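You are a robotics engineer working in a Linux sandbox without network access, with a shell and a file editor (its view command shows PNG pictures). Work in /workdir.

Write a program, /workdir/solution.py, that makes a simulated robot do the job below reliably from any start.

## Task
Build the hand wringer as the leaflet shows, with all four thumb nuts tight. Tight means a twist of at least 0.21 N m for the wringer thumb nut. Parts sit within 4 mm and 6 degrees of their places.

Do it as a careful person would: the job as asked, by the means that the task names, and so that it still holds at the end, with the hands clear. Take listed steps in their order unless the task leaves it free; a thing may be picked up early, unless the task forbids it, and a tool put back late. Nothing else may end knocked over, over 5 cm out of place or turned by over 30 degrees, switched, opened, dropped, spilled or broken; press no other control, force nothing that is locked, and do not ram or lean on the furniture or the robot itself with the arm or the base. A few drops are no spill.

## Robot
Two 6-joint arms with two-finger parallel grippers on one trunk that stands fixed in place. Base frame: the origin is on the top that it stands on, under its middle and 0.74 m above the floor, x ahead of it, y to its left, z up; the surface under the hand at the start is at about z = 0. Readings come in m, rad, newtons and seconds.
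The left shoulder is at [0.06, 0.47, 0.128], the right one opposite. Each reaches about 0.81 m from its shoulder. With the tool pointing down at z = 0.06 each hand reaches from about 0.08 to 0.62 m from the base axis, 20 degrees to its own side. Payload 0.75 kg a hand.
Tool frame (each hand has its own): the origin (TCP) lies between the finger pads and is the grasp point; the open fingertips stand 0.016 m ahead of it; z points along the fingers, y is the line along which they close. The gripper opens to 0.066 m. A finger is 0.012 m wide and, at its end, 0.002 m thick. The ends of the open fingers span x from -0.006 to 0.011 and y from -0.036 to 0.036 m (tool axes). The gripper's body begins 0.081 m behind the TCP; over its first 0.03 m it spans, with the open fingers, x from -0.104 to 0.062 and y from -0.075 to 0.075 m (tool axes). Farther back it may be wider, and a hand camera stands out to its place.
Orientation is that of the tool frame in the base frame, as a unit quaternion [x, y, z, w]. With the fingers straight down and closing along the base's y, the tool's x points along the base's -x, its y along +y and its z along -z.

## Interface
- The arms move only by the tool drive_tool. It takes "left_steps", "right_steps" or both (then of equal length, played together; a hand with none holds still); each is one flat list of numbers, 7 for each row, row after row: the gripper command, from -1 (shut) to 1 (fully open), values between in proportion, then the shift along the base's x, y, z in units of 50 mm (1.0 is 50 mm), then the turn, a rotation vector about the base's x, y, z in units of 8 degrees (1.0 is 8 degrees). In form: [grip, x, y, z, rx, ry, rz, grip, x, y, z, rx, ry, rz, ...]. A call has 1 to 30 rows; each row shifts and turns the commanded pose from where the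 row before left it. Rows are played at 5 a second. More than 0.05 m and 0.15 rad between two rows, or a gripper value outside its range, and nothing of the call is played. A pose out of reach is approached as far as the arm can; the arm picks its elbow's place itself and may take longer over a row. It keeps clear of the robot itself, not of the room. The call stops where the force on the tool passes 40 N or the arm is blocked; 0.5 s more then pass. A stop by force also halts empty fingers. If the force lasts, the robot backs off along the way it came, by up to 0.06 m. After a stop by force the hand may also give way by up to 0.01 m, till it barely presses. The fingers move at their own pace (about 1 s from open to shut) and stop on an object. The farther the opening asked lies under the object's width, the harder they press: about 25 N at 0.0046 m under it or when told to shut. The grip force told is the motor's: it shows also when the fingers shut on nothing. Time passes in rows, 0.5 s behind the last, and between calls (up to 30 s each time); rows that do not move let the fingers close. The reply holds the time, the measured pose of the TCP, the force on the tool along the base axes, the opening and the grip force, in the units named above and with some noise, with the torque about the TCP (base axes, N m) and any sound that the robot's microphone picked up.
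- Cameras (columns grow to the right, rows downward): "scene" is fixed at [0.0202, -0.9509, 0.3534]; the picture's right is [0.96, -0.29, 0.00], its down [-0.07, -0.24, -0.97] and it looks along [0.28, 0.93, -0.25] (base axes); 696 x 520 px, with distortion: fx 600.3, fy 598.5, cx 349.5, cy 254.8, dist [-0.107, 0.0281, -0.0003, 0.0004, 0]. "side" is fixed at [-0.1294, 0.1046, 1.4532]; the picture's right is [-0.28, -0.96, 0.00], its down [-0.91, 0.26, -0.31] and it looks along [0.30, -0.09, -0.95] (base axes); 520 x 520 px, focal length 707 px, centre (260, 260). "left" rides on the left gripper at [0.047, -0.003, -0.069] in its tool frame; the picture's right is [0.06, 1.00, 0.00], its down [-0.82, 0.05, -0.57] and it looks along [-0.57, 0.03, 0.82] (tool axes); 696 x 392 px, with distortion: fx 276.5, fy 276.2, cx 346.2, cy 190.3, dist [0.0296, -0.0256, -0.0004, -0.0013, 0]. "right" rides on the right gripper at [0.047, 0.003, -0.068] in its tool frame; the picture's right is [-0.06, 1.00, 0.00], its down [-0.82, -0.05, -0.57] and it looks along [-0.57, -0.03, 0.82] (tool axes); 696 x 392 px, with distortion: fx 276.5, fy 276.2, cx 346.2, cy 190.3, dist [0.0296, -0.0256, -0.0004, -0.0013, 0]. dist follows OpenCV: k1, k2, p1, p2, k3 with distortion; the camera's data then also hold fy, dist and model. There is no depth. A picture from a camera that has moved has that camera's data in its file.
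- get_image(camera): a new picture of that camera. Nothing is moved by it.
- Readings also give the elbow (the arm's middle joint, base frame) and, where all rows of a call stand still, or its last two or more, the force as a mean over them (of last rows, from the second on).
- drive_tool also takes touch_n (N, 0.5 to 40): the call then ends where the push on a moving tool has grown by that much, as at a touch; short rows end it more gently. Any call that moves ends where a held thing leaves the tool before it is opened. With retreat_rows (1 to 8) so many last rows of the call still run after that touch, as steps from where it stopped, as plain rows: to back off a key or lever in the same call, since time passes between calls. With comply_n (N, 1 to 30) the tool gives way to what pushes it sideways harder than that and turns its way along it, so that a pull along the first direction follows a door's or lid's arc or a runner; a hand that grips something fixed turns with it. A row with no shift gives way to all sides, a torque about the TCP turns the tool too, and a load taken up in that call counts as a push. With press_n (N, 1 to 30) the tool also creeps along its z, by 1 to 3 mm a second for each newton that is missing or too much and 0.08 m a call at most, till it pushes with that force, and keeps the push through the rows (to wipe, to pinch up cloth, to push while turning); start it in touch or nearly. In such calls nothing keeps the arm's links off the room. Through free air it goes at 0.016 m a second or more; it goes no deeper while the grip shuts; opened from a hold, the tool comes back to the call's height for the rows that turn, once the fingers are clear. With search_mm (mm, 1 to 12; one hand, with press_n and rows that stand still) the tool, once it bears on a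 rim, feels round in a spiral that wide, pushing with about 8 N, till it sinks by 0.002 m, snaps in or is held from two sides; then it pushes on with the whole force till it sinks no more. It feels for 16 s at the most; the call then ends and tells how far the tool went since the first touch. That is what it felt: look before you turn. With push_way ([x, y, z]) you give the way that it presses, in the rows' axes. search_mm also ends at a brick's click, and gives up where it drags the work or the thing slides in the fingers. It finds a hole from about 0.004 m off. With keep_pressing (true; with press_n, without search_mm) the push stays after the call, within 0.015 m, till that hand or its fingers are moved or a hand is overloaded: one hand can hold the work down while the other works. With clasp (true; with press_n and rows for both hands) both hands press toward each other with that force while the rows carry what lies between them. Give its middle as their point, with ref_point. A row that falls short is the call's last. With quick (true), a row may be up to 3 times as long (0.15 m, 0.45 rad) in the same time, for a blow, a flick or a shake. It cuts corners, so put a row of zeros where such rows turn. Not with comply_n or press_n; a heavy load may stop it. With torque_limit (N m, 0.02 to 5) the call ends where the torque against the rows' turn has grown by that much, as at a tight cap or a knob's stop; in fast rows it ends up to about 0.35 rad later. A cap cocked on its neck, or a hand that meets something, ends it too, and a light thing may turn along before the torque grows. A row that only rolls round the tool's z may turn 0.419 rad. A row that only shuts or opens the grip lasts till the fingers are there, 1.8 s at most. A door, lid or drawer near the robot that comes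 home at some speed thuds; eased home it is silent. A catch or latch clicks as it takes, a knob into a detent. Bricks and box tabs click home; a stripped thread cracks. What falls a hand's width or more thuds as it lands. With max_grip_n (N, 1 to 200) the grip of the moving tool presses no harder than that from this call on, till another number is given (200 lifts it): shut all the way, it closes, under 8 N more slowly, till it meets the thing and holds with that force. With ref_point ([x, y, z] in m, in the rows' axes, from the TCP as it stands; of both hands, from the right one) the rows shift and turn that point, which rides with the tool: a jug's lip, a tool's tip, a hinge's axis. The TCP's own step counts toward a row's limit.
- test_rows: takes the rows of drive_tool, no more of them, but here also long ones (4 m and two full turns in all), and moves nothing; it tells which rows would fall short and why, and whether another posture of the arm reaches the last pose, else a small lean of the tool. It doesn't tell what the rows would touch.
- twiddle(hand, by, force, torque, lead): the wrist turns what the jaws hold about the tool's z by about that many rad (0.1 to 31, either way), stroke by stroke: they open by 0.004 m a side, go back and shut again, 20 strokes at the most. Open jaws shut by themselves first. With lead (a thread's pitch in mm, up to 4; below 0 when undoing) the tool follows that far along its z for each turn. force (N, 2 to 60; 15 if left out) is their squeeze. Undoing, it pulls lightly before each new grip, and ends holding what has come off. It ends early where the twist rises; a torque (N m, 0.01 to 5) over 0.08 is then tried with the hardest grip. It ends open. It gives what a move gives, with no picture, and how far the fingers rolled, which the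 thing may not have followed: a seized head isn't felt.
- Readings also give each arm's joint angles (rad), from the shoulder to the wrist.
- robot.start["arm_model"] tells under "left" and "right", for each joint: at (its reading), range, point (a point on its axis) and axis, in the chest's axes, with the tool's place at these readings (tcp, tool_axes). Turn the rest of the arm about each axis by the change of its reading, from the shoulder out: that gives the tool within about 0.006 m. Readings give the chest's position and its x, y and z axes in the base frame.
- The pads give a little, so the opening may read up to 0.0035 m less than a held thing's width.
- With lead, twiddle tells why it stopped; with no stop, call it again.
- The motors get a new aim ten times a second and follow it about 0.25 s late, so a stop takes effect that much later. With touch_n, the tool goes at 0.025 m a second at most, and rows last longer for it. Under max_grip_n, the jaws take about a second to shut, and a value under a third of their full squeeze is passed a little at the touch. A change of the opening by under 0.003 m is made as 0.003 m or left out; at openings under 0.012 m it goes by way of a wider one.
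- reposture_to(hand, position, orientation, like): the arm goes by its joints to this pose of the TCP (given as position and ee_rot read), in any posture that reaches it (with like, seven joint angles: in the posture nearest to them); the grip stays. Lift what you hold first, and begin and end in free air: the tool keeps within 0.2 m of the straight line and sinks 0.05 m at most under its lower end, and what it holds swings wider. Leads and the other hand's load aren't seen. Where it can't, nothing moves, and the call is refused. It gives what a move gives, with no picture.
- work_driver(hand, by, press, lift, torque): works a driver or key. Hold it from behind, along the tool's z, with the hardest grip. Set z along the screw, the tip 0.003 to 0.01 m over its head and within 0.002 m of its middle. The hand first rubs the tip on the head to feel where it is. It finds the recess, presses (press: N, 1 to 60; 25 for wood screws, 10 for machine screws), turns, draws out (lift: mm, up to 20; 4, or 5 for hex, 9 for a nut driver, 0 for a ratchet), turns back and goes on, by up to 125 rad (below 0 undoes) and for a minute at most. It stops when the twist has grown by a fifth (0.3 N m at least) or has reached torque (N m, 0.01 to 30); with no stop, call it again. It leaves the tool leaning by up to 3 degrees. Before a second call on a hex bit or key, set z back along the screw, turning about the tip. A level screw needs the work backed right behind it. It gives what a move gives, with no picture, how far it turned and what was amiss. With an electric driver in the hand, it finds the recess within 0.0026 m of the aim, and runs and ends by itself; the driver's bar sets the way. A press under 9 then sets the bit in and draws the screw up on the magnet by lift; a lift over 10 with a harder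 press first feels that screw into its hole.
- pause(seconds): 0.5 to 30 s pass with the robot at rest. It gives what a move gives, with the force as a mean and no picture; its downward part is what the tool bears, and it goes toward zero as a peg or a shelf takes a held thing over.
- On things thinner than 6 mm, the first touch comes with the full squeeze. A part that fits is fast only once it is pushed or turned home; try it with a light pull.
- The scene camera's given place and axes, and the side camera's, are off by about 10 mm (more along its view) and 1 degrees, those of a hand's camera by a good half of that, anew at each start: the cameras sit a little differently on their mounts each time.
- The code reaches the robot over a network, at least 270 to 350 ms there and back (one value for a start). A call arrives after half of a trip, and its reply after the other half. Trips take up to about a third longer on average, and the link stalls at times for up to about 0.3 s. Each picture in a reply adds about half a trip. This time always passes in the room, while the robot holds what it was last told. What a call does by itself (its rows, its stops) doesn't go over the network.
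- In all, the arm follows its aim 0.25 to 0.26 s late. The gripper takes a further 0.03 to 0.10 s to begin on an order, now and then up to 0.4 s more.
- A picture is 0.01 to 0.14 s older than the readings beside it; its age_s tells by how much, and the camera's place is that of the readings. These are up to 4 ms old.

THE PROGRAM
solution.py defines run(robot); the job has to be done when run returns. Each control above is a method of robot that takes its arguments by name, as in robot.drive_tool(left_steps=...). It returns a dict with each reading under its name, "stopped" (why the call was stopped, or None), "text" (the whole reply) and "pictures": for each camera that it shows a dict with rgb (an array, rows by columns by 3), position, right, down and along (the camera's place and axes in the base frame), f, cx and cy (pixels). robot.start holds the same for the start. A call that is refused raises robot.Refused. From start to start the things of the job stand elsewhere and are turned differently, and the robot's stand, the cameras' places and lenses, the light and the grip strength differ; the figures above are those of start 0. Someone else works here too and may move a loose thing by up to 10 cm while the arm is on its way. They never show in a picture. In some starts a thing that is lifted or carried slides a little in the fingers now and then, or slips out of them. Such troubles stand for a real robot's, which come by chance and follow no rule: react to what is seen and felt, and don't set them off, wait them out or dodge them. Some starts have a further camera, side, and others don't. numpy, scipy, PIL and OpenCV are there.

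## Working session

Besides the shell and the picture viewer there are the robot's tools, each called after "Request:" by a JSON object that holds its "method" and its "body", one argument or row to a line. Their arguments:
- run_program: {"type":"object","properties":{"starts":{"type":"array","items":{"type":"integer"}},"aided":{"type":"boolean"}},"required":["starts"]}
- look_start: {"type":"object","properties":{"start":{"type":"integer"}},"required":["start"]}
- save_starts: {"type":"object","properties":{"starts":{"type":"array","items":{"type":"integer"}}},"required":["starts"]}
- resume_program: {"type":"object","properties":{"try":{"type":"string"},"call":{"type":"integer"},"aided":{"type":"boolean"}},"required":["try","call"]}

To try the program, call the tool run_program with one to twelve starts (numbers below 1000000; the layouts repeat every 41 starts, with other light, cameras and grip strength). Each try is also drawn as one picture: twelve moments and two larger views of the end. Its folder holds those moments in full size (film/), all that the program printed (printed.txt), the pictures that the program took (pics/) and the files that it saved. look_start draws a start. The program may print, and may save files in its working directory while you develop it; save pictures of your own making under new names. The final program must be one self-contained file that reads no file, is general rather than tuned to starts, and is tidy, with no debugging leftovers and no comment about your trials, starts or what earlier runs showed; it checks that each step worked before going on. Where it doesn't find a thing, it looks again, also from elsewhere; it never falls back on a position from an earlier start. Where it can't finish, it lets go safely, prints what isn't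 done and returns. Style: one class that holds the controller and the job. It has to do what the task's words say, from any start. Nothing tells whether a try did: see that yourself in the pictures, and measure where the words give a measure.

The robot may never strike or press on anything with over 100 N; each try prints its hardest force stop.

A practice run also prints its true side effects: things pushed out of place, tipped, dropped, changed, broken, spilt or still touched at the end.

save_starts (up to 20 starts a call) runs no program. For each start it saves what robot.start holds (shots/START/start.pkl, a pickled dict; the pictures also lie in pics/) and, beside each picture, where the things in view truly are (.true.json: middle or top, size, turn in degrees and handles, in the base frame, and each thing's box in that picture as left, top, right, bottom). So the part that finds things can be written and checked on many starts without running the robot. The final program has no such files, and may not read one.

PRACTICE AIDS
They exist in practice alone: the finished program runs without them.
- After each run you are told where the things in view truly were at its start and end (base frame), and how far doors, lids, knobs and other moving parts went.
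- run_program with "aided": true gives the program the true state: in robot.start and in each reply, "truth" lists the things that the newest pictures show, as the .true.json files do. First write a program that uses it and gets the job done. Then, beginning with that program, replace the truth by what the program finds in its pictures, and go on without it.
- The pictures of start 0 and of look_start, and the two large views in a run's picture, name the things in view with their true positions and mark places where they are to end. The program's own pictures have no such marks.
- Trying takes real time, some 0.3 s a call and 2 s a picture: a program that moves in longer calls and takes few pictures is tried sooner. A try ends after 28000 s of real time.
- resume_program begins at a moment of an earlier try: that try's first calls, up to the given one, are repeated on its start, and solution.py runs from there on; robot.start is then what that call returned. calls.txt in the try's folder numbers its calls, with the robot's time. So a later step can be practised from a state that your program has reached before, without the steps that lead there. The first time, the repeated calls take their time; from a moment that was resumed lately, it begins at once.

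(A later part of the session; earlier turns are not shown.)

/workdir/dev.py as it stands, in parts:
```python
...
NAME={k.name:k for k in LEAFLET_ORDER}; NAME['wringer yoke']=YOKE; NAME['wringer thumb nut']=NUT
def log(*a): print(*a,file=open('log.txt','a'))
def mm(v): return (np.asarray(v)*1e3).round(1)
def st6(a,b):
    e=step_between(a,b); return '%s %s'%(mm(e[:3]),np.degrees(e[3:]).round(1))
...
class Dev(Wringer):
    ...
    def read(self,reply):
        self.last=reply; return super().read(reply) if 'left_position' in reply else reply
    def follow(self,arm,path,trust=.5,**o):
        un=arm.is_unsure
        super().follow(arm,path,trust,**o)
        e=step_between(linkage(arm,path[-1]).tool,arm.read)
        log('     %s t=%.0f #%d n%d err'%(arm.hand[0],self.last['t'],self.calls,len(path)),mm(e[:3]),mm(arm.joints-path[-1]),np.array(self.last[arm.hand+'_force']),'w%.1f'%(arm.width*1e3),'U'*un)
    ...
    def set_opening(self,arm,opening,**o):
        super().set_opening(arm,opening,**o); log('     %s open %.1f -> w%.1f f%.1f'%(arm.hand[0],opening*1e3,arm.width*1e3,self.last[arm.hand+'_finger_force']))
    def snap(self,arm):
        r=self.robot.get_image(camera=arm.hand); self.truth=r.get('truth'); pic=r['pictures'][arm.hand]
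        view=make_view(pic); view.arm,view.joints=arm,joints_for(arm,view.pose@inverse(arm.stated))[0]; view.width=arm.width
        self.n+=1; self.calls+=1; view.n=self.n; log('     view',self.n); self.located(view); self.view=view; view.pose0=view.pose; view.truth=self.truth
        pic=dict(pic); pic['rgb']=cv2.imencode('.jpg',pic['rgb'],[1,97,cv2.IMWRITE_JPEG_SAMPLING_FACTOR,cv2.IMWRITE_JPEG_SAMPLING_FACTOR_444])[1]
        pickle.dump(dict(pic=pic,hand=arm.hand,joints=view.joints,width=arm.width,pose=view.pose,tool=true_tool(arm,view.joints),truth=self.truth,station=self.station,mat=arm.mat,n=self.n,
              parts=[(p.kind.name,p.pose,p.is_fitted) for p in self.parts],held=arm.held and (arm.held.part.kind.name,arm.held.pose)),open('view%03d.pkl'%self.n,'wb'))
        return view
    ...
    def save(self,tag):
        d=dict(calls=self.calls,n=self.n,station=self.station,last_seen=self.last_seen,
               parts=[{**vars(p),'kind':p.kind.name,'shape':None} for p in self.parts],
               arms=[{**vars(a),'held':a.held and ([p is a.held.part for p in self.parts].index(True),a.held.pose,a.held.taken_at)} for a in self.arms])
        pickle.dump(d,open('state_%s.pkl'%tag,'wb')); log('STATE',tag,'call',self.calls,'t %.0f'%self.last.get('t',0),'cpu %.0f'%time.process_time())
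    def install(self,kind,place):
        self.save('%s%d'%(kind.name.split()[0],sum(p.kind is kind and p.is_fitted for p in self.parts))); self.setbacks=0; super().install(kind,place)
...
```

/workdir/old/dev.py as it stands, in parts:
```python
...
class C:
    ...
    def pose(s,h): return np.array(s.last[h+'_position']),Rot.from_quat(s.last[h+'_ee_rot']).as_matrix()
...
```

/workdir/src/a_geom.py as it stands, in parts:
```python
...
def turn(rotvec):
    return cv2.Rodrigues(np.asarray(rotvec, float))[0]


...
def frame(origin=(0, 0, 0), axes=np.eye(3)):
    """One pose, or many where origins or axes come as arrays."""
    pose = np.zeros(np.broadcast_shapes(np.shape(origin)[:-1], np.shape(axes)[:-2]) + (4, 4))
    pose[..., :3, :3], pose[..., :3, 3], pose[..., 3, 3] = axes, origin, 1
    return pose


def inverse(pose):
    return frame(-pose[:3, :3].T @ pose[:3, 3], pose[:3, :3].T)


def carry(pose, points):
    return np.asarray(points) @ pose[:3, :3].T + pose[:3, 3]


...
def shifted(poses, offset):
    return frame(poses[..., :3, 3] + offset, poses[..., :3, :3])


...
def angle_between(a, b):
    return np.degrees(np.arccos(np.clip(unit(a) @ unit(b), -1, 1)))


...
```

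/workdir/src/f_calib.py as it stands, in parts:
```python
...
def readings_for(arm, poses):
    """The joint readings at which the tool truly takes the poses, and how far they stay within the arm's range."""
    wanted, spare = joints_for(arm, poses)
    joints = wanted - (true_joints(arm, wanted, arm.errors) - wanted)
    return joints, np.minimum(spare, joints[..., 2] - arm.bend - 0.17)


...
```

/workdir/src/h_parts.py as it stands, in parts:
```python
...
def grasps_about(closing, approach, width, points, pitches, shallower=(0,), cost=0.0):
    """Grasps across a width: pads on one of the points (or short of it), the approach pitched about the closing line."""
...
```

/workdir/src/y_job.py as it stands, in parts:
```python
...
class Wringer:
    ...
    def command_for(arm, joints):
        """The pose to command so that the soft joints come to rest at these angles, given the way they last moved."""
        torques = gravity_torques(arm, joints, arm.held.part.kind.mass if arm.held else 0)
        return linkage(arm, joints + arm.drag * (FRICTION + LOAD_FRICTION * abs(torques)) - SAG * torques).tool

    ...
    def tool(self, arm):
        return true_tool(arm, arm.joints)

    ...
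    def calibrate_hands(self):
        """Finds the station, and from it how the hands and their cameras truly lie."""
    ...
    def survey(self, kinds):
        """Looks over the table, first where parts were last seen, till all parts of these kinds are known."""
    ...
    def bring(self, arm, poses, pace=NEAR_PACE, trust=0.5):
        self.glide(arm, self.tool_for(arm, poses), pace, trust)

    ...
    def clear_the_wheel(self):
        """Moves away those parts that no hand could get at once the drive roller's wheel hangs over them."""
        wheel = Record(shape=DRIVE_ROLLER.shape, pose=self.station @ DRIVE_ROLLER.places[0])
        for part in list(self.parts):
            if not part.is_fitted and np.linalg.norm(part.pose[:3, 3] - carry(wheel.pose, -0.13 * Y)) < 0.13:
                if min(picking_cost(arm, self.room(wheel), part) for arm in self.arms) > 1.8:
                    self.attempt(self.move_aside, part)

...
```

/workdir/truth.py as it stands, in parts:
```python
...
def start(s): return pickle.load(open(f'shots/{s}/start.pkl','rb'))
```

```bash
cd /workdir; cat > nutx.py <<'EOF'
from dev import *
class NutX(Dev):
    mode='tw'
    def tn(self,arm,label):
        v=self.snap(arm); T=[t for t in v.truth if NAME.get(t['name']) is NUT]
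        t=min(T,key=lambda t:np.linalg.norm(np.array(t['centre'])-self.tool(arm)[:3,3])) if T else None
        log('NUT',label,'v%d'%v.n,'t=%.0f'%self.last['t'],'tool',mm(carry(inverse(self.station),self.tool(arm)[:3,3])),'q6 %.2f'%arm.joints[5],'F',self.last[arm.hand+'_force'],'M',self.last[arm.hand+'_torque'],'w%.1f'%(arm.width*1e3),{k:t[k] for k in t if k not in('box','size','name')} if t else None)
    def tw(self,arm,**o):
        try: r=self.read(self.robot.twiddle(hand=arm.hand,**o)); self.calls+=1; log('TWIDDLE',o,'\n',r['text'],r['stopped'])
        except Exception as e: log('TWIDDLE',o,repr(e))
        arm.command,arm.is_unsure=self.command_for(arm,arm.joints),True
        self.tn(arm,'after twiddle')
    def lower(self,arm,station,target,height):
        log('target',mm(carry(inverse(self.station),target[:3,3])),'held',mm(arm.held.pose[:3,3]),arm.held.pose[:3,2].round(2),'lean %.1f'%angle_between(self.tool(arm)[:3,2],-Z))
        self.tn(arm,'entry')
        for d in (3,6,9):
            self.bring(arm,shifted(target,(height-d*MM)*Z),TOUCH_PACE,trust=0); self.tn(arm,'down %d miss %s'%(d,st6(shifted(target,(height-d*MM)*Z),self.tool(arm)@arm.held.pose)))
        if self.mode=='tw':
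            self.tw(arm,by=3.14,lead=1.25,force=15)
            self.tw(arm,by=6.28,lead=1.25,force=15)
            for k in range(5): self.tw(arm,by=20,lead=1.25,force=15,torque=0.3)
        else:
            centre=target[:3,3]
            def spin(angles,dz):
                t=self.tool(arm); P=np.array([shifted(frame(centre,turn(-Z*a))@shifted(t,-centre),Z*dz*(k+1)/len(angles)) for k,a in enumerate(angles)])
                q,sp=readings_for(arm,P); log('spin spare %.2f'%sp.min()); self.follow(arm,q,trust=0)
            a=1.5 if self.mode=='own' else .6
            w0=arm.width
            for k in range(14):
                spin(np.linspace(0,a*(1+(k>0)),int(a*2/.13))[1:],-0.5*MM); self.tn(arm,'stroke %d'%k)
                self.set_opening(arm,w0+8*MM); 
                spin(np.linspace(0,-2*a,int(a*2/.13))[1:],0)
                if k<3: self.tn(arm,'back %d'%k)
                self.set_opening(arm,0,max_grip_n=15)
            for k in range(2): self.tw(arm,by=20,lead=1.25,force=15,torque=0.3)
        raise RuntimeError('nut done')
EOF
cat > solution.py <<'EOF'
import sys; sys.path.insert(0,'/workdir')
from nutx import *
def run(robot):
    s=int(os.getcwd().split('start')[-1].split('/')[0]) if 'start' in os.getcwd() else -1
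    X_={8:('tw',3),23:('own',3),49:('tw',2),64:('rigid',2)}
    w=NutX(robot) if s in X_ else Dev(robot); w.stop_at_nut=1; w.until=1300; log(os.getcwd())
    try:
        w.calibrate_hands(); w.save('cal'); w.survey(LEAFLET_ORDER)
        if s in X_:
            w.mode=X_[s][0]
            NUT.grasps=[Record(**{**vars(g),'pose':shifted(g.pose,g.pose[:3,0]*3*MM)}) for g in grasps_about(Y,-Z,27.5,[(0,0,2)],(0,) if X_[s][1]==3 else NEAR_UPRIGHT,(3,))]
            w.install(NUT,NUT.places[X_[s][1]])
        for kind in LEAFLET_ORDER[:-1]:
            if kind is DRIVE_ROLLER: w.clear_the_wheel()
            for place in kind.places: w.install(kind,place)
        w.install(NUT,NUT.places[3])
    except Exception: log(traceback.format_exc())
EOF
ls runs/013_start8 | head -30; head -3 runs/013_start8/log.txt; grep -n "getcwd" -r *.py | head; cat src/f_calib.py | head -70; python -c "
import json;d=json.load(open([f for f in __import__('glob').glob('shots/8/pics/*.true.json')][0]));print([t for t in (d if isinstance(d,list) else d['things']) if 'nut' in t['name']][:2])"
```

```text
calls.txt
film
film.png
fits.pkl
log.txt
pics
printed.txt
solution.py
state_cal.pkl
state_drip0.pkl
view001.pkl
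view002.pkl
view003.pkl
view004.pkl
view005.pkl
view006.pkl
view007.pkl
view008.pkl
view009.pkl
view010.pkl
view011.pkl
view012.pkl
view013.pkl
view014.pkl
view015.pkl
view016.pkl
view017.pkl
view018.pkl
view019.pkl
view020.pkl
     l t=2 #1 n7 err [ 0.7 -1.3 -0.9] [-0.6  5.4 -0.7 -5.3  0.4  0.1] [5.  1.5 3.7] w65.9 U
     r t=6 #2 n10 err [ 1.   0.9 -1.4] [ 0.7  5.1 -2.8  0.1 -1.1  1.4] [-9.3 -6.1 -5. ] w65.9 U
     view 1
solution.py:4:    s=int(os.getcwd().split('start')[-1].split('/')[0]) if 'start' in os.getcwd() else -1
solution.py:6:    w=NutX(robot) if s in X_ else Dev(robot); w.stop_at_nut=1; w.until=1300; log(os.getcwd())
# ---------------------------------------------------------------- where the hands truly are

# An arm's errors: offsets of its joints (rad), how they bend under torque (rad / N m), and a step of the camera's mount.
ERROR_SPREAD = np.r_[0.01, 0.01, 0.012, 0.03, 0.03, 0.05, 1e-6, 0.001, 0.0015, 0.004, 0.004, 1e-6,
                     [0.5 * MM] * 3, [0.005] * 3]


def true_joints(arm, joints, errors):
    return joints + errors[:6] + errors[6:12] * gravity_torques(arm, joints)


def true_tool(arm, joints):
    return linkage(arm, true_joints(arm, joints, arm.errors)).tool


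def readings_for(arm, poses):
    """The joint readings at which the tool truly takes the poses, and how far they stay within the arm's range."""
    wanted, spare = joints_for(arm, poses)
    joints = wanted - (true_joints(arm, wanted, arm.errors) - wanted)
    return joints, np.minimum(spare, joints[..., 2] - arm.bend - 0.17)


def camera_mount(arm, errors):
    """The camera's pose on the tool; the step turns it about the fingertips, whose place in the picture is well known."""
    return frame(errors[12:15], turn(errors[15:18])) @ arm.mount


def make_sighting(arm, view, fit):
    """What a fit of the station in one view tells about the arm."""
    back = np.kron(np.eye(2), view.pose[:3, :3].T)
    firm = back @ fit.firmness @ back.T
    firm = firm @ np.linalg.inv(np.eye(6) + np.linalg.inv(firmness(0.6, 0.08)) @ firm)
    values, vectors = np.linalg.eigh((firm + firm.T) / 2)
    return Record(arm=arm, joints=view.joints, seen=inverse(view.pose) @ fit.pose,
                  root=(vectors * np.sqrt(np.maximum(values, 0))).T)


def calibrate(arms, sightings, station):
    """Fits both arms' errors and the station's place to all sightings; returns the station's pose."""
    spread = np.r_[ERROR_SPREAD, ERROR_SPREAD, 0.1, 0.1, 0.1]

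    def placed(values):
        return frame((values[36], values[37], MAT_TOP), turn(Z * values[38]))

    def misfits(values):
        rows = [(values - np.r_[np.zeros(36), start[36:]]) / spread]
        for arm, errors in zip(arms, (values[:18], values[18:36])):
            own = [each for each in sightings if each.arm is arm]
            if own:
                tools = linkage(arm, true_joints(arm, np.array([each.joints for each in own]), errors)).tool
                expected = np.linalg.inv(tools @ camera_mount(arm, errors)) @ placed(values)
                steps = step_between(expected, np.array([each.seen for each in own]))
                rows.append(np.einsum('nij,nj->ni', np.array([each.root for each in own]), steps).ravel())
        return np.concatenate(rows)

    start = np.r_[arms[0].errors, arms[1].errors, station[:2, 3], np.radians(heading(station[:, 0]))]
    values = least_squares(misfits, start, x_scale=spread, loss='soft_l1', f_scale=2.5, max_nfev=12).x
    arms[0].errors, arms[1].errors = values[:18], values[18:36]
    return placed(values)


[{'name': 'wringer thumb nut', 'centre': [0.489, -0.243, 0.017], 'size': [0.028, 0.028, 0.015], 'yaw': 103.0, 'tilt': 0, 'foot_top_z': [0.009, 0.024]}, {'name': 'wringer thumb nut', 'centre': [0.462, -0.405, 0.017], 'size': [0.028, 0.028, 0.015], 'yaw': 163.0, 'tilt': 0, 'foot_top_z': [0.009, 0.024], 'box': [423, 373, 439, 388]}]
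```

```bash
cd /workdir; ls shots | tr '\n' ' '; cat >> dev.py <<'EOF'
def start_no(robot):
    """layout, and whether it is the very start that was saved"""
    import glob
    def key(s): return np.array(sorted(tuple(t['centre']) for t in s['truth'] if 'roller' in t['name'] or 'yoke' in t['name']))
    for d in glob.glob('/workdir/shots/*/start.pkl'):
        s=pickle.load(open(d,'rb'))
        if np.allclose(s['pictures']['scene']['position'],robot.start['pictures']['scene']['position'],atol=1e-5): return int(d.split('/')[-2])
    return -1
EOF
sed -i "s/^    s=int(os.getcwd.*/    s=start_no(robot)/; s/log(os.getcwd())/log(os.getcwd(),s)/" solution.py; cat solution.py | head -8
```

```text
0 1 10 11 12 13 14 15 16 17 18 19 2 20 21 22 23 24 25 26 27 28 29 3 30 31 32 33 34 35 36 37 38 39 4 5 6 7 8 9 import sys; sys.path.insert(0,'/workdir')
from nutx import *
def run(robot):
    s=start_no(robot)
    X_={8:('tw',3),23:('own',3),49:('tw',2),64:('rigid',2)}
    w=NutX(robot) if s in X_ else Dev(robot); w.stop_at_nut=1; w.until=1300; log(os.getcwd(),s)
    try:
        w.calibrate_hands(); w.save('cal'); w.survey(LEAFLET_ORDER)
```

Request:
{"method": "save_starts", "body": {
  "starts": [49,64]
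}}

```text
shots/49: start.pkl, pics/000_scene.true.json, pics/000_right.true.json, pics/000_left.true.json, pics/000_side.true.json
shots/64: start.pkl, pics/000_scene.true.json, pics/000_right.true.json, pics/000_left.true.json, pics/000_side.true.json
```

Request:
{"method": "run_program", "body": {
  "starts": [8,23,49,64,9,20,0,1,2,3,5,6],
  "aided": true
}}

```text
start 8: the program ran to its end; ended at 395 s after 78 calls; force stops 0; side effects: none; picture: runs/015_start8/film.png
truly, at the start (base frame, m): drip pan middle [0.227, 0.001, 0.018], turned 40.0 degrees; drive roller middle [0.327, 0.277, 0.05], turned -90.0 degrees; pressure roller middle [0.247, 0.29, 0.05], turned -90.0 degrees; tall bearing block middle [0.423, -0.231, 0.029], turned -14.0 degrees; short bearing block middle [0.334, -0.38, 0.019], turned 162.0 degrees; tall bearing block middle [0.509, -0.292, 0.029], turned 90.0 degrees; short bearing block middle [0.438, -0.365, 0.019], turned -90.0 degrees; wringer yoke middle [0.48, 0.349, 0.019], turned -73.0 degrees; rubber buffer middle [0.511, -0.386, 0.019], turned -167.0 degrees; rubber buffer middle [0.297, -0.214, 0.019], turned -70.0 degrees; rubber buffer middle [0.289, -0.143, 0.019], turned 131.0 degrees; rubber buffer middle [0.383, -0.319, 0.019], turned -21.0 degrees; wringer thumb nut middle [0.489, -0.243, 0.017], turned 103.0 degrees; wringer thumb nut middle [0.462, -0.405, 0.017], turned 163.0 degrees; wringer thumb nut middle [0.351, -0.209, 0.017], turned -94.0 degrees; wringer thumb nut middle [0.227, -0.374, 0.017], turned 83.0 degrees
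truly, at the end (base frame, m): drip pan middle [0.227, 0.001, 0.018], turned 40.0 degrees; drive roller middle [0.327, 0.277, 0.05], turned -90.0 degrees; pressure roller middle [0.247, 0.29, 0.05], turned -90.0 degrees; tall bearing block middle [0.423, -0.231, 0.029], turned -14.0 degrees; short bearing block middle [0.334, -0.38, 0.019], turned 162.0 degrees; tall bearing block middle [0.509, -0.292, 0.029], turned 90.0 degrees; short bearing block middle [0.438, -0.365, 0.019], turned -90.0 degrees; wringer yoke middle [0.48, 0.349, 0.019], turned -73.0 degrees; rubber buffer middle [0.511, -0.386, 0.019], turned -167.0 degrees; rubber buffer middle [0.297, -0.214, 0.019], turned -70.0 degrees; rubber buffer middle [0.289, -0.143, 0.019], turned 131.0 degrees; rubber buffer middle [0.383, -0.319, 0.019], turned -21.0 degrees; wringer thumb nut middle [0.489, -0.243, 0.017], turned 103.0 degrees; wringer thumb nut middle [0.462, -0.405, 0.017], turned 163.0 degrees; wringer thumb nut middle [0.351, -0.209, 0.017], turned -94.0 degrees; wringer thumb nut middle [0.395, -0.098, 0.171], turned -44.0 degrees

start 23: the program ran to its end; ended at 398 s after 141 calls; force stops 0; side effects: none; picture: runs/015_start23/film.png
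truly, at the start (base frame, m): drip pan middle [0.21, 0.046, 0.018], turned 147.0 degrees; drive roller middle [0.327, 0.277, 0.05], turned -90.0 degrees; pressure roller middle [0.247, 0.29, 0.05], turned -90.0 degrees; tall bearing block middle [0.292, -0.414, 0.029], turned -101.0 degrees; short bearing block middle [0.414, -0.261, 0.019], turned -177.0 degrees; tall bearing block middle [0.493, -0.316, 0.029], turned -114.0 degrees; short bearing block middle [0.453, -0.412, 0.019], turned 97.0 degrees; wringer yoke middle [0.443, 0.323, 0.019], turned 79.0 degrees; rubber buffer middle [0.316, -0.098, 0.019], turned 160.0 degrees; rubber buffer middle [0.414, -0.19, 0.019], turned -110.0 degrees; rubber buffer middle [0.275, -0.157, 0.019], turned 151.0 degrees; rubber buffer middle [0.37, -0.296, 0.019], turned 91.0 degrees; wringer thumb nut middle [0.326, -0.225, 0.017], turned 121.0 degrees; wringer thumb nut middle [0.32, -0.28, 0.017], turned -85.0 degrees; wringer thumb nut middle [0.196, -0.204, 0.017], turned -151.0 degrees; wringer thumb nut middle [0.358, -0.152, 0.017], turned 48.0 degrees
truly, at the end (base frame, m): drip pan middle [0.21, 0.046, 0.018], turned 147.0 degrees; drive roller middle [0.327, 0.277, 0.05], turned -90.0 degrees; pressure roller middle [0.247, 0.29, 0.05], turned -90.0 degrees; tall bearing block middle [0.292, -0.414, 0.029], turned -101.0 degrees; short bearing block middle [0.414, -0.261, 0.019], turned -177.0 degrees; tall bearing block middle [0.493, -0.316, 0.029], turned -114.0 degrees; short bearing block middle [0.453, -0.412, 0.019], turned 97.0 degrees; wringer yoke middle [0.443, 0.323, 0.019], turned 79.0 degrees; rubber buffer middle [0.316, -0.098, 0.019], turned 160.0 degrees; rubber buffer middle [0.414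, -0.19, 0.019], turned -110.0 degrees; rubber buffer middle [0.275, -0.157, 0.019], turned 151.0 degrees; rubber buffer middle [0.37, -0.296, 0.019], turned 91.0 degrees; wringer thumb nut middle [0.395, -0.098, 0.169], turned -73.0 degrees; wringer thumb nut middle [0.32, -0.28, 0.017], turned -85.0 degrees; wringer thumb nut middle [0.196, -0.204, 0.017], turned -151.0 degrees; wringer thumb nut middle [0.358, -0.152, 0.017], turned 48.0 degrees

start 49: the program ran to its end; ended at 224 s after 88 calls; force stops 0; side effects: none; picture: runs/015_start49/film.png
truly, at the start (base frame, m): drip pan middle [0.227, 0.001, 0.018], turned 40.0 degrees; drive roller middle [0.327, 0.277, 0.05], turned -90.0 degrees; pressure roller middle [0.247, 0.29, 0.05], turned -90.0 degrees; tall bearing block middle [0.423, -0.231, 0.029], turned -14.0 degrees; short bearing block middle [0.334, -0.38, 0.019], turned 162.0 degrees; tall bearing block middle [0.509, -0.292, 0.029], turned 90.0 degrees; short bearing block middle [0.438, -0.365, 0.019], turned -90.0 degrees; wringer yoke middle [0.48, 0.349, 0.019], turned -73.0 degrees; rubber buffer middle [0.511, -0.386, 0.019], turned -167.0 degrees; rubber buffer middle [0.297, -0.214, 0.019], turned -70.0 degrees; rubber buffer middle [0.289, -0.143, 0.019], turned 131.0 degrees; rubber buffer middle [0.383, -0.319, 0.019], turned -21.0 degrees; wringer thumb nut middle [0.489, -0.243, 0.017], turned 103.0 degrees; wringer thumb nut middle [0.462, -0.405, 0.017], turned 163.0 degrees; wringer thumb nut middle [0.351, -0.209, 0.017], turned -94.0 degrees; wringer thumb nut middle [0.227, -0.374, 0.017], turned 83.0 degrees
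truly, at the end (base frame, m): drip pan middle [0.227, 0.001, 0.018], turned 40.0 degrees; drive roller middle [0.327, 0.277, 0.05], turned -90.0 degrees; pressure roller middle [0.247, 0.29, 0.05], turned -90.0 degrees; tall bearing block middle [0.423, -0.231, 0.029], turned -14.0 degrees; short bearing block middle [0.334, -0.38, 0.019], turned 162.0 degrees; tall bearing block middle [0.509, -0.292, 0.029], turned 90.0 degrees; short bearing block middle [0.438, -0.365, 0.019], turned -90.0 degrees; wringer yoke middle [0.48, 0.349, 0.019], turned -73.0 degrees; rubber buffer middle [0.511, -0.386, 0.019], turned -167.0 degrees; rubber buffer middle [0.297, -0.214, 0.019], turned -70.0 degrees; rubber buffer middle [0.289, -0.143, 0.019], turned 131.0 degrees; rubber buffer middle [0.383, -0.319, 0.019], turned -21.0 degrees; wringer thumb nut middle [0.334, -0.188, 0.023], turned 31.0 degrees; wringer thumb nut middle [0.462, -0.405, 0.017], turned 163.0 degrees; wringer thumb nut middle [0.351, -0.209, 0.017], turned -94.0 degrees; wringer thumb nut middle [0.291, -0.358, 0.017], turned 80.0 degrees

start 64: the program ran to its end; ended at 452 s after 166 calls; force stops 0; side effects: wr frame is still touched; wr nut1 is still touched; picture: runs/015_start64/film.png
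truly, at the start (base frame, m): drip pan middle [0.21, 0.046, 0.018], turned 147.0 degrees; drive roller middle [0.327, 0.277, 0.05], turned -90.0 degrees; pressure roller middle [0.247, 0.29, 0.05], turned -90.0 degrees; tall bearing block middle [0.292, -0.414, 0.029], turned -101.0 degrees; short bearing block middle [0.414, -0.261, 0.019], turned -177.0 degrees; tall bearing block middle [0.493, -0.316, 0.029], turned -113.0 degrees; short bearing block middle [0.453, -0.412, 0.019], turned 97.0 degrees; wringer yoke middle [0.443, 0.323, 0.019], turned 79.0 degrees; rubber buffer middle [0.316, -0.098, 0.019], turned 161.0 degrees; rubber buffer middle [0.414, -0.19, 0.019], turned -109.0 degrees; rubber buffer middle [0.275, -0.157, 0.019], turned 151.0 degrees; rubber buffer middle [0.37, -0.296, 0.019], turned 91.0 degrees; wringer thumb nut middle [0.326, -0.225, 0.017], turned 121.0 degrees; wringer thumb nut middle [0.32, -0.28, 0.017], turned -85.0 degrees; wringer thumb nut middle [0.196, -0.204, 0.017], turned -151.0 degrees; wringer thumb nut middle [0.358, -0.152, 0.017], turned 48.0 degrees
truly, at the end (base frame, m): drip pan middle [0.21, 0.046, 0.018], turned 147.0 degrees; drive roller middle [0.327, 0.277, 0.05], turned -90.0 degrees; pressure roller middle [0.247, 0.29, 0.05], turned -90.0 degrees; tall bearing block middle [0.292, -0.414, 0.029], turned -101.0 degrees; short bearing block middle [0.414, -0.261, 0.019], turned -177.0 degrees; tall bearing block middle [0.493, -0.316, 0.029], turned -114.0 degrees; short bearing block middle [0.453, -0.412, 0.019], turned 97.0 degrees; wringer yoke middle [0.443, 0.323, 0.019], turned 79.0 degrees; rubber buffer middle [0.316, -0.098, 0.019], turned 160.0 degrees; rubber buffer middle [0.414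, -0.19, 0.019], turned -110.0 degrees; rubber buffer middle [0.275, -0.157, 0.019], turned 151.0 degrees; rubber buffer middle [0.37, -0.296, 0.019], turned 91.0 degrees; wringer thumb nut middle [0.326, -0.225, 0.017], turned 121.0 degrees; wringer thumb nut middle [0.453, -0.098, 0.167], turned -82.0 degrees; wringer thumb nut middle [0.196, -0.205, 0.017], turned -146.0 degrees; wringer thumb nut middle [0.358, -0.152, 0.017], turned 48.0 degrees

start 9: the program ran to its end; ended at 1302 s after 558 calls; force stops 0; side effects: wr buffer1 is still touched; picture: runs/015_start9/film.png
truly, at the start (base frame, m): drip pan middle [0.197, 0.099, 0.018], turned -76.0 degrees; drive roller middle [0.327, 0.327, 0.05], turned -90.0 degrees; pressure roller middle [0.247, 0.34, 0.05], turned -90.0 degrees; tall bearing block middle [0.438, -0.15, 0.029], turned -90.0 degrees; short bearing block middle [0.398, -0.241, 0.019], turned -18.0 degrees; tall bearing block middle [0.508, -0.355, 0.029], turned -173.0 degrees; short bearing block middle [0.431, -0.337, 0.019], turned -144.0 degrees; wringer yoke middle [0.488, 0.404, 0.019], turned -53.0 degrees; rubber buffer middle [0.325, -0.064, 0.019], turned 116.0 degrees; rubber buffer middle [0.339, -0.363, 0.019], turned 117.0 degrees; rubber buffer middle [0.281, -0.277, 0.019], turned -147.0 degrees; rubber buffer middle [0.247, -0.346, 0.019], turned -118.0 degrees; wringer thumb nut middle [0.268, -0.229, 0.017], turned 171.0 degrees; wringer thumb nut middle [0.198, -0.354, 0.017], turned -96.0 degrees; wringer thumb nut middle [0.204, -0.197, 0.017], turned 174.0 degrees; wringer thumb nut middle [0.508, -0.272, 0.017], turned 95.0 degrees
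truly, at the end (base frame, m): drip pan middle [0.424, 0.048, 0.032], turned -89.0 degrees; drive roller middle [0.423, 0.036, 0.064], turned -90.0 degrees; pressure roller middle [0.423, 0.049, 0.105], turned 90.0 degrees; tall bearing block middle [0.423, 0.148, 0.085], turned 90.0 degrees; short bearing block middle [0.423, -0.048, 0.116], turned 90.0 degrees; tall bearing block middle [0.423, -0.049, 0.085], turned -90.0 degrees; short bearing block middle [0.423, 0.148, 0.116], turned 90.0 degrees; wringer yoke middle [0.488, 0.404, 0.019], turned -53.0 degrees; rubber buffer middle [0.451, 0.148, 0.136], turned -9.0 degrees; rubber buffer middle [0.339, -0.365, 0.019], turned 129.0 degrees; rubber buffer middle [0.451, -0.049, 0.136], turned 71.0 degrees; rubber buffer middle [0.395, 0.148, 0.136], turned 98.0 degrees; wringer thumb nut middle [0.268, -0.229, 0.017], turned 171.0 degrees; wringer thumb nut middle [0.198, -0.354, 0.017], turned -96.0 degrees; wringer thumb nut middle [0.204, -0.197, 0.017], turned 174.0 degrees; wringer thumb nut middle [0.508, -0.272, 0.017], turned 95.0 degrees

start 20: the program ran to its end; ended at 1307 s after 566 calls; force stops 0; side effects: none; picture: runs/015_start20/film.png
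truly, at the start (base frame, m): drip pan middle [0.225, 0.048, 0.018], turned 85.0 degrees; drive roller middle [0.327, 0.277, 0.05], turned -90.0 degrees; pressure roller middle [0.247, 0.29, 0.05], turned -90.0 degrees; tall bearing block middle [0.494, -0.267, 0.029], turned 148.0 degrees; short bearing block middle [0.393, -0.298, 0.019], turned -100.0 degrees; tall bearing block middle [0.317, -0.139, 0.029], turned 3.0 degrees; short bearing block middle [0.48, -0.377, 0.019], turned 50.0 degrees; wringer yoke middle [0.484, 0.37, 0.019], turned -111.0 degrees; rubber buffer middle [0.311, 0.118, 0.019], turned -51.0 degrees; rubber buffer middle [0.208, -0.143, 0.019], turned -94.0 degrees; rubber buffer middle [0.372, -0.422, 0.019], turned 126.0 degrees; rubber buffer middle [0.227, -0.355, 0.019], turned -150.0 degrees; wringer thumb nut middle [0.328, -0.409, 0.017], turned -156.0 degrees; wringer thumb nut middle [0.22, -0.42, 0.017], turned 113.0 degrees; wringer thumb nut middle [0.383, -0.232, 0.017], turned 103.0 degrees; wringer thumb nut middle [0.208, -0.191, 0.017], turned 64.0 degrees
truly, at the end (base frame, m): drip pan middle [0.423, -0.001, 0.032], turned 89.0 degrees; drive roller middle [0.424, -0.014, 0.064], turned -90.0 degrees; pressure roller middle [0.423, 0.0, 0.105], turned 90.0 degrees; tall bearing block middle [0.424, -0.099, 0.085], turned 90.0 degrees; short bearing block middle [0.424, 0.097, 0.116], turned -90.0 degrees; tall bearing block middle [0.424, 0.098, 0.085], turned 90.0 degrees; short bearing block middle [0.424, -0.098, 0.116], turned -90.0 degrees; wringer yoke middle [0.484, 0.37, 0.019], turned -111.0 degrees; rubber buffer middle [0.452, 0.098, 0.136], turned -100.0 degrees; rubber buffer middle [0.205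, -0.141, 0.019], turned -78.0 degrees; rubber buffer middle [0.372, -0.422, 0.019], turned 126.0 degrees; rubber buffer middle [0.227, -0.355, 0.019], turned -150.0 degrees; wringer thumb nut middle [0.328, -0.409, 0.017], turned -156.0 degrees; wringer thumb nut middle [0.22, -0.42, 0.017], turned 113.0 degrees; wringer thumb nut middle [0.383, -0.232, 0.017], turned 103.0 degrees; wringer thumb nut middle [0.208, -0.191, 0.017], turned 64.0 degrees

start 0: the program ran to its end; ended at 1301 s after 500 calls; force stops 0; side effects: wr buffer3 is still touched; picture: runs/015_start0/film.png
truly, at the start (base frame, m): drip pan middle [0.216, 0.039, 0.018], turned -96.0 degrees; drive roller middle [0.327, 0.277, 0.05], turned -90.0 degrees; pressure roller middle [0.247, 0.29, 0.05], turned -90.0 degrees; tall bearing block middle [0.417, -0.246, 0.029], turned 103.0 degrees; short bearing block middle [0.234, -0.159, 0.019], turned 29.0 degrees; tall bearing block middle [0.407, -0.161, 0.029], turned -85.0 degrees; short bearing block middle [0.518, -0.366, 0.018], turned 108.0 degrees; wringer yoke middle [0.529, 0.318, 0.018], turned -2.0 degrees; rubber buffer middle [0.362, -0.373, 0.019], turned -178.0 degrees; rubber buffer middle [0.502, -0.183, 0.019], turned 0.0 degrees; rubber buffer middle [0.302, -0.207, 0.019], turned -171.0 degrees; rubber buffer middle [0.264, -0.424, 0.019], turned -24.0 degrees; wringer thumb nut middle [0.19, -0.235, 0.017], turned 61.0 degrees; wringer thumb nut middle [0.191, -0.332, 0.017], turned 12.0 degrees; wringer thumb nut middle [0.228, -0.086, 0.017], turned 82.0 degrees; wringer thumb nut middle [0.427, -0.427, 0.017], turned 118.0 degrees
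truly, at the end (base frame, m): drip pan middle [0.425, 0.002, 0.032], turned -90.0 degrees; drive roller middle [0.424, -0.014, 0.064], turned -90.0 degrees; pressure roller middle [0.423, -0.001, 0.105], turned 90.0 degrees; tall bearing block middle [0.424, -0.098, 0.085], turned -90.0 degrees; short bearing block middle [0.424, 0.098, 0.116], turned 90.0 degrees; tall bearing block middle [0.424, 0.098, 0.085], turned -90.0 degrees; short bearing block middle [0.423, -0.098, 0.116], turned 90.0 degrees; wringer yoke middle [0.529, 0.318, 0.018], turned -2.0 degrees; rubber buffer middle [0.362, -0.373, 0.019], turned -178.0 degrees; rubber buffer middle [0.451, 0.097, 0.136], turned 52.0 degrees; rubber buffer middle [0.274, -0.147, 0.017], turned 31.0 degrees; rubber buffer middle [0.396, 0.099, 0.178], turned -147.0 degrees; wringer thumb nut middle [0.19, -0.235, 0.017], turned 61.0 degrees; wringer thumb nut middle [0.191, -0.332, 0.017], turned 12.0 degrees; wringer thumb nut middle [0.228, -0.086, 0.017], turned 82.0 degrees; wringer thumb nut middle [0.427, -0.427, 0.017], turned 118.0 degrees

start 1: the program ran to its end; ended at 475 s after 180 calls; force stops 0; side effects: wr roller drive is still touched; picture: runs/015_start1/film.png
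truly, at the start (base frame, m): drip pan middle [0.179, -0.005, 0.017], turned -38.0 degrees; drive roller middle [0.327, 0.277, 0.05], turned -90.0 degrees; pressure roller middle [0.247, 0.29, 0.05], turned -90.0 degrees; tall bearing block middle [0.532, -0.335, 0.027], turned 132.0 degrees; short bearing block middle [0.267, -0.209, 0.019], turned 60.0 degrees; tall bearing block middle [0.445, -0.339, 0.029], turned 29.0 degrees; short bearing block middle [0.339, -0.435, 0.018], turned 38.0 degrees; wringer yoke middle [0.493, 0.354, 0.019], turned 37.0 degrees; rubber buffer middle [0.402, -0.407, 0.019], turned -81.0 degrees; rubber buffer middle [0.3, -0.305, 0.019], turned 15.0 degrees; rubber buffer middle [0.454, -0.15, 0.019], turned -3.0 degrees; rubber buffer middle [0.431, -0.196, 0.019], turned -29.0 degrees; wringer thumb nut middle [0.2, -0.318, 0.017], turned 158.0 degrees; wringer thumb nut middle [0.213, -0.149, 0.017], turned -121.0 degrees; wringer thumb nut middle [0.367, -0.178, 0.017], turned -177.0 degrees; wringer thumb nut middle [0.466, -0.44, 0.009], turned 113.0 degrees
truly, at the end (base frame, m): drip pan middle [0.423, -0.002, 0.032], turned -90.0 degrees; drive roller middle [0.325, 0.28, 0.082], turned -90.0 degrees; pressure roller middle [0.247, 0.29, 0.05], turned -90.0 degrees; tall bearing block middle [0.532, -0.335, 0.027], turned 132.0 degrees; short bearing block middle [0.267, -0.209, 0.019], turned 60.0 degrees; tall bearing block middle [0.445, -0.339, 0.029], turned 29.0 degrees; short bearing block middle [0.339, -0.435, 0.018], turned 38.0 degrees; wringer yoke middle [0.493, 0.354, 0.019], turned 37.0 degrees; rubber buffer middle [0.402, -0.407, 0.019], turned -81.0 degrees; rubber buffer middle [0.3, -0.305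, 0.019], turned 15.0 degrees; rubber buffer middle [0.454, -0.15, 0.019], turned -3.0 degrees; rubber buffer middle [0.431, -0.196, 0.019], turned -29.0 degrees; wringer thumb nut middle [0.2, -0.318, 0.017], turned 158.0 degrees; wringer thumb nut middle [0.213, -0.149, 0.017], turned -121.0 degrees; wringer thumb nut middle [0.367, -0.178, 0.017], turned -177.0 degrees; wringer thumb nut middle [0.466, -0.44, 0.009], turned 113.0 degrees

start 2: the program ran to its end; ended at 572 s after 224 calls; force stops 0; side effects: none; picture: runs/015_start2/film.png
truly, at the start (base frame, m): drip pan middle [0.218, 0.026, 0.018], turned 61.0 degrees; drive roller middle [0.327, 0.327, 0.05], turned -90.0 degrees; pressure roller middle [0.247, 0.34, 0.05], turned -90.0 degrees; tall bearing block middle [0.527, -0.24, 0.028], turned 82.0 degrees; short bearing block middle [0.336, -0.387, 0.018], turned -171.0 degrees; tall bearing block middle [0.436, -0.109, 0.029], turned -98.0 degrees; short bearing block middle [0.39, -0.291, 0.019], turned -178.0 degrees; wringer yoke middle [0.445, 0.401, 0.019], turned 84.0 degrees; rubber buffer middle [0.358, -0.117, 0.019], turned 6.0 degrees; rubber buffer middle [0.448, -0.362, 0.019], turned -147.0 degrees; rubber buffer middle [0.376, -0.173, 0.019], turned -175.0 degrees; rubber buffer middle [0.195, -0.345, 0.019], turned 135.0 degrees; wringer thumb nut middle [0.192, -0.183, 0.017], turned -107.0 degrees; wringer thumb nut middle [0.266, -0.357, 0.017], turned 120.0 degrees; wringer thumb nut middle [0.284, -0.11, 0.017], turned -104.0 degrees; wringer thumb nut middle [0.435, -0.263, 0.017], turned 148.0 degrees
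truly, at the end (base frame, m): drip pan middle [0.424, 0.049, 0.032], turned 90.0 degrees; drive roller middle [0.424, 0.036, 0.064], turned -90.0 degrees; pressure roller middle [0.247, 0.34, 0.05], turned -90.0 degrees; tall bearing block middle [0.423, 0.147, 0.085], turned -90.0 degrees; short bearing block middle [0.336, -0.387, 0.018], turned -171.0 degrees; tall bearing block middle [0.436, -0.11, 0.029], turned -97.0 degrees; short bearing block middle [0.39, -0.291, 0.019], turned -178.0 degrees; wringer yoke middle [0.445, 0.401, 0.019], turned 84.0 degrees; rubber buffer middle [0.358, -0.117, 0.019], turned 6.0 degrees; rubber buffer middle [0.448, -0.362, 0.019], turned -147.0 degrees; rubber buffer middle [0.376, -0.173, 0.019], turned -175.0 degrees; rubber buffer middle [0.195, -0.345, 0.019], turned 135.0 degrees; wringer thumb nut middle [0.192, -0.183, 0.017], turned -107.0 degrees; wringer thumb nut middle [0.266, -0.357, 0.017], turned 120.0 degrees; wringer thumb nut middle [0.284, -0.11, 0.017], turned -104.0 degrees; wringer thumb nut middle [0.435, -0.263, 0.017], turned 148.0 degrees

start 3: the program ran to its end; ended at 772 s after 296 calls; force stops 0; side effects: wr roller top is still touched; picture: runs/015_start3/film.png
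truly, at the start (base frame, m): drip pan middle [0.229, 0.029, 0.018], turned -169.0 degrees; drive roller middle [0.327, 0.277, 0.05], turned -90.0 degrees; pressure roller middle [0.247, 0.29, 0.05], turned -90.0 degrees; tall bearing block middle [0.468, -0.171, 0.029], turned 148.0 degrees; short bearing block middle [0.257, -0.126, 0.019], turned 72.0 degrees; tall bearing block middle [0.422, -0.444, 0.027], turned 157.0 degrees; short bearing block middle [0.414, -0.329, 0.019], turned 74.0 degrees; wringer yoke middle [0.469, 0.377, 0.019], turned -114.0 degrees; rubber buffer middle [0.455, -0.277, 0.019], turned -31.0 degrees; rubber buffer middle [0.345, -0.381, 0.019], turned -95.0 degrees; rubber buffer middle [0.387, -0.155, 0.019], turned 121.0 degrees; rubber buffer middle [0.19, -0.176, 0.019], turned 152.0 degrees; wringer thumb nut middle [0.18, -0.115, 0.012], turned 44.0 degrees; wringer thumb nut middle [0.222, -0.236, 0.017], turned 82.0 degrees; wringer thumb nut middle [0.517, -0.248, 0.017], turned -107.0 degrees; wringer thumb nut middle [0.265, -0.255, 0.017], turned -179.0 degrees
truly, at the end (base frame, m): drip pan middle [0.423, -0.002, 0.032], turned -89.0 degrees; drive roller middle [0.424, -0.014, 0.064], turned -90.0 degrees; pressure roller middle [0.423, -0.031, 0.195], turned 89.0 degrees; tall bearing block middle [0.423, -0.099, 0.085], turned 90.0 degrees; short bearing block middle [0.257, -0.126, 0.019], turned 72.0 degrees; tall bearing block middle [0.424, 0.097, 0.085], turned -90.0 degrees; short bearing block middle [0.414, -0.329, 0.019], turned 74.0 degrees; wringer yoke middle [0.469, 0.377, 0.019], turned -114.0 degrees; rubber buffer middle [0.455, -0.277, 0.019], turned -31.0 degrees; rubber buffer middle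 [0.345, -0.381, 0.019], turned -95.0 degrees; rubber buffer middle [0.387, -0.155, 0.019], turned 121.0 degrees; rubber buffer middle [0.19, -0.176, 0.019], turned 152.0 degrees; wringer thumb nut middle [0.179, -0.115, 0.012], turned 44.0 degrees; wringer thumb nut middle [0.222, -0.236, 0.017], turned 82.0 degrees; wringer thumb nut middle [0.517, -0.248, 0.017], turned -107.0 degrees; wringer thumb nut middle [0.265, -0.255, 0.017], turned -179.0 degrees

start 5: the program ran to its end; ended at 595 s after 223 calls; force stops 0; side effects: wr roller drive is still touched; picture: runs/015_start5/film.png
truly, at the start (base frame, m): drip pan middle [0.184, 0.011, 0.017], turned 118.0 degrees; drive roller middle [0.327, 0.277, 0.05], turned -90.0 degrees; pressure roller middle [0.247, 0.29, 0.05], turned -90.0 degrees; tall bearing block middle [0.412, -0.209, 0.029], turned -32.0 degrees; short bearing block middle [0.198, -0.212, 0.019], turned 178.0 degrees; tall bearing block middle [0.394, -0.421, 0.029], turned 80.0 degrees; short bearing block middle [0.522, -0.37, 0.018], turned -102.0 degrees; wringer yoke middle [0.496, 0.359, 0.019], turned 28.0 degrees; rubber buffer middle [0.335, -0.065, 0.019], turned -90.0 degrees; rubber buffer middle [0.218, -0.36, 0.019], turned -25.0 degrees; rubber buffer middle [0.371, -0.293, 0.019], turned 76.0 degrees; rubber buffer middle [0.246, -0.125, 0.019], turned 104.0 degrees; wringer thumb nut middle [0.423, -0.317, 0.017], turned -38.0 degrees; wringer thumb nut middle [0.266, -0.331, 0.017], turned -139.0 degrees; wringer thumb nut middle [0.352, -0.178, 0.017], turned 80.0 degrees; wringer thumb nut middle [0.482, -0.272, 0.017], turned 129.0 degrees
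truly, at the end (base frame, m): drip pan middle [0.423, 0.0, 0.032], turned 89.0 degrees; drive roller middle [0.425, -0.01, 0.191], turned -90.0 degrees; pressure roller middle [0.247, 0.29, 0.05], turned -90.0 degrees; tall bearing block middle [0.412, -0.209, 0.029], turned -32.0 degrees; short bearing block middle [0.198, -0.212, 0.019], turned 178.0 degrees; tall bearing block middle [0.394, -0.421, 0.029], turned 80.0 degrees; short bearing block middle [0.522, -0.37, 0.018], turned -102.0 degrees; wringer yoke middle [0.496, 0.359, 0.019], turned 28.0 degrees; rubber buffer middle [0.335, -0.065, 0.019], turned -90.0 degrees; rubber buffer middle [0.218, -0.36, 0.019], turned -25.0 degrees; rubber buffer middle [0.371, -0.293, 0.019], turned 76.0 degrees; rubber buffer middle [0.246, -0.125, 0.019], turned 104.0 degrees; wringer thumb nut middle [0.423, -0.317, 0.017], turned -38.0 degrees; wringer thumb nut middle [0.266, -0.331, 0.017], turned -139.0 degrees; wringer thumb nut middle [0.352, -0.178, 0.017], turned 80.0 degrees; wringer thumb nut middle [0.482, -0.272, 0.017], turned 129.0 degrees

start 6: the program ran to its end; ended at 1309 s after 534 calls; force stops 1, the hardest at 40 N; side effects: none; picture: runs/015_start6/film.png
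truly, at the start (base frame, m): drip pan middle [0.229, -0.058, 0.018], turned 112.0 degrees; drive roller middle [0.327, 0.277, 0.05], turned -90.0 degrees; pressure roller middle [0.247, 0.29, 0.05], turned -90.0 degrees; tall bearing block middle [0.385, -0.23, 0.029], turned 12.0 degrees; short bearing block middle [0.377, -0.438, 0.017], turned 58.0 degrees; tall bearing block middle [0.489, -0.428, 0.029], turned -147.0 degrees; short bearing block middle [0.512, -0.359, 0.019], turned -97.0 degrees; wringer yoke middle [0.501, 0.362, 0.019], turned -102.0 degrees; rubber buffer middle [0.335, -0.364, 0.019], turned -102.0 degrees; rubber buffer middle [0.373, -0.156, 0.019], turned 121.0 degrees; rubber buffer middle [0.309, -0.288, 0.019], turned 158.0 degrees; rubber buffer middle [0.239, -0.408, 0.019], turned -62.0 degrees; wringer thumb nut middle [0.467, -0.262, 0.017], turned 148.0 degrees; wringer thumb nut middle [0.192, -0.234, 0.017], turned 169.0 degrees; wringer thumb nut middle [0.2, -0.315, 0.017], turned -54.0 degrees; wringer thumb nut middle [0.267, -0.323, 0.017], turned -167.0 degrees
truly, at the end (base frame, m): drip pan middle [0.415, -0.001, 0.032], turned 93.0 degrees; drive roller middle [0.417, -0.016, 0.064], turned -86.0 degrees; pressure roller middle [0.415, -0.004, 0.105], turned 94.0 degrees; tall bearing block middle [0.422, -0.101, 0.085], turned 94.0 degrees; short bearing block middle [0.422, -0.101, 0.116], turned 94.0 degrees; tall bearing block middle [0.409, 0.095, 0.085], turned -86.0 degrees; short bearing block middle [0.409, 0.095, 0.116], turned -86.0 degrees; wringer yoke middle [0.501, 0.362, 0.019], turned -102.0 degrees; rubber buffer middle [0.4, -0.389, 0.019], turned -114.0 degrees; rubber buffer middle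 [0.373, -0.156, 0.019], turned 121.0 degrees; rubber buffer middle [0.309, -0.288, 0.019], turned 158.0 degrees; rubber buffer middle [0.438, 0.097, 0.136], turned -31.0 degrees; wringer thumb nut middle [0.467, -0.262, 0.017], turned 148.0 degrees; wringer thumb nut middle [0.192, -0.234, 0.017], turned 169.0 degrees; wringer thumb nut middle [0.2, -0.315, 0.017], turned -54.0 degrees; wringer thumb nut middle [0.267, -0.323, 0.017], turned -167.0 degrees
```

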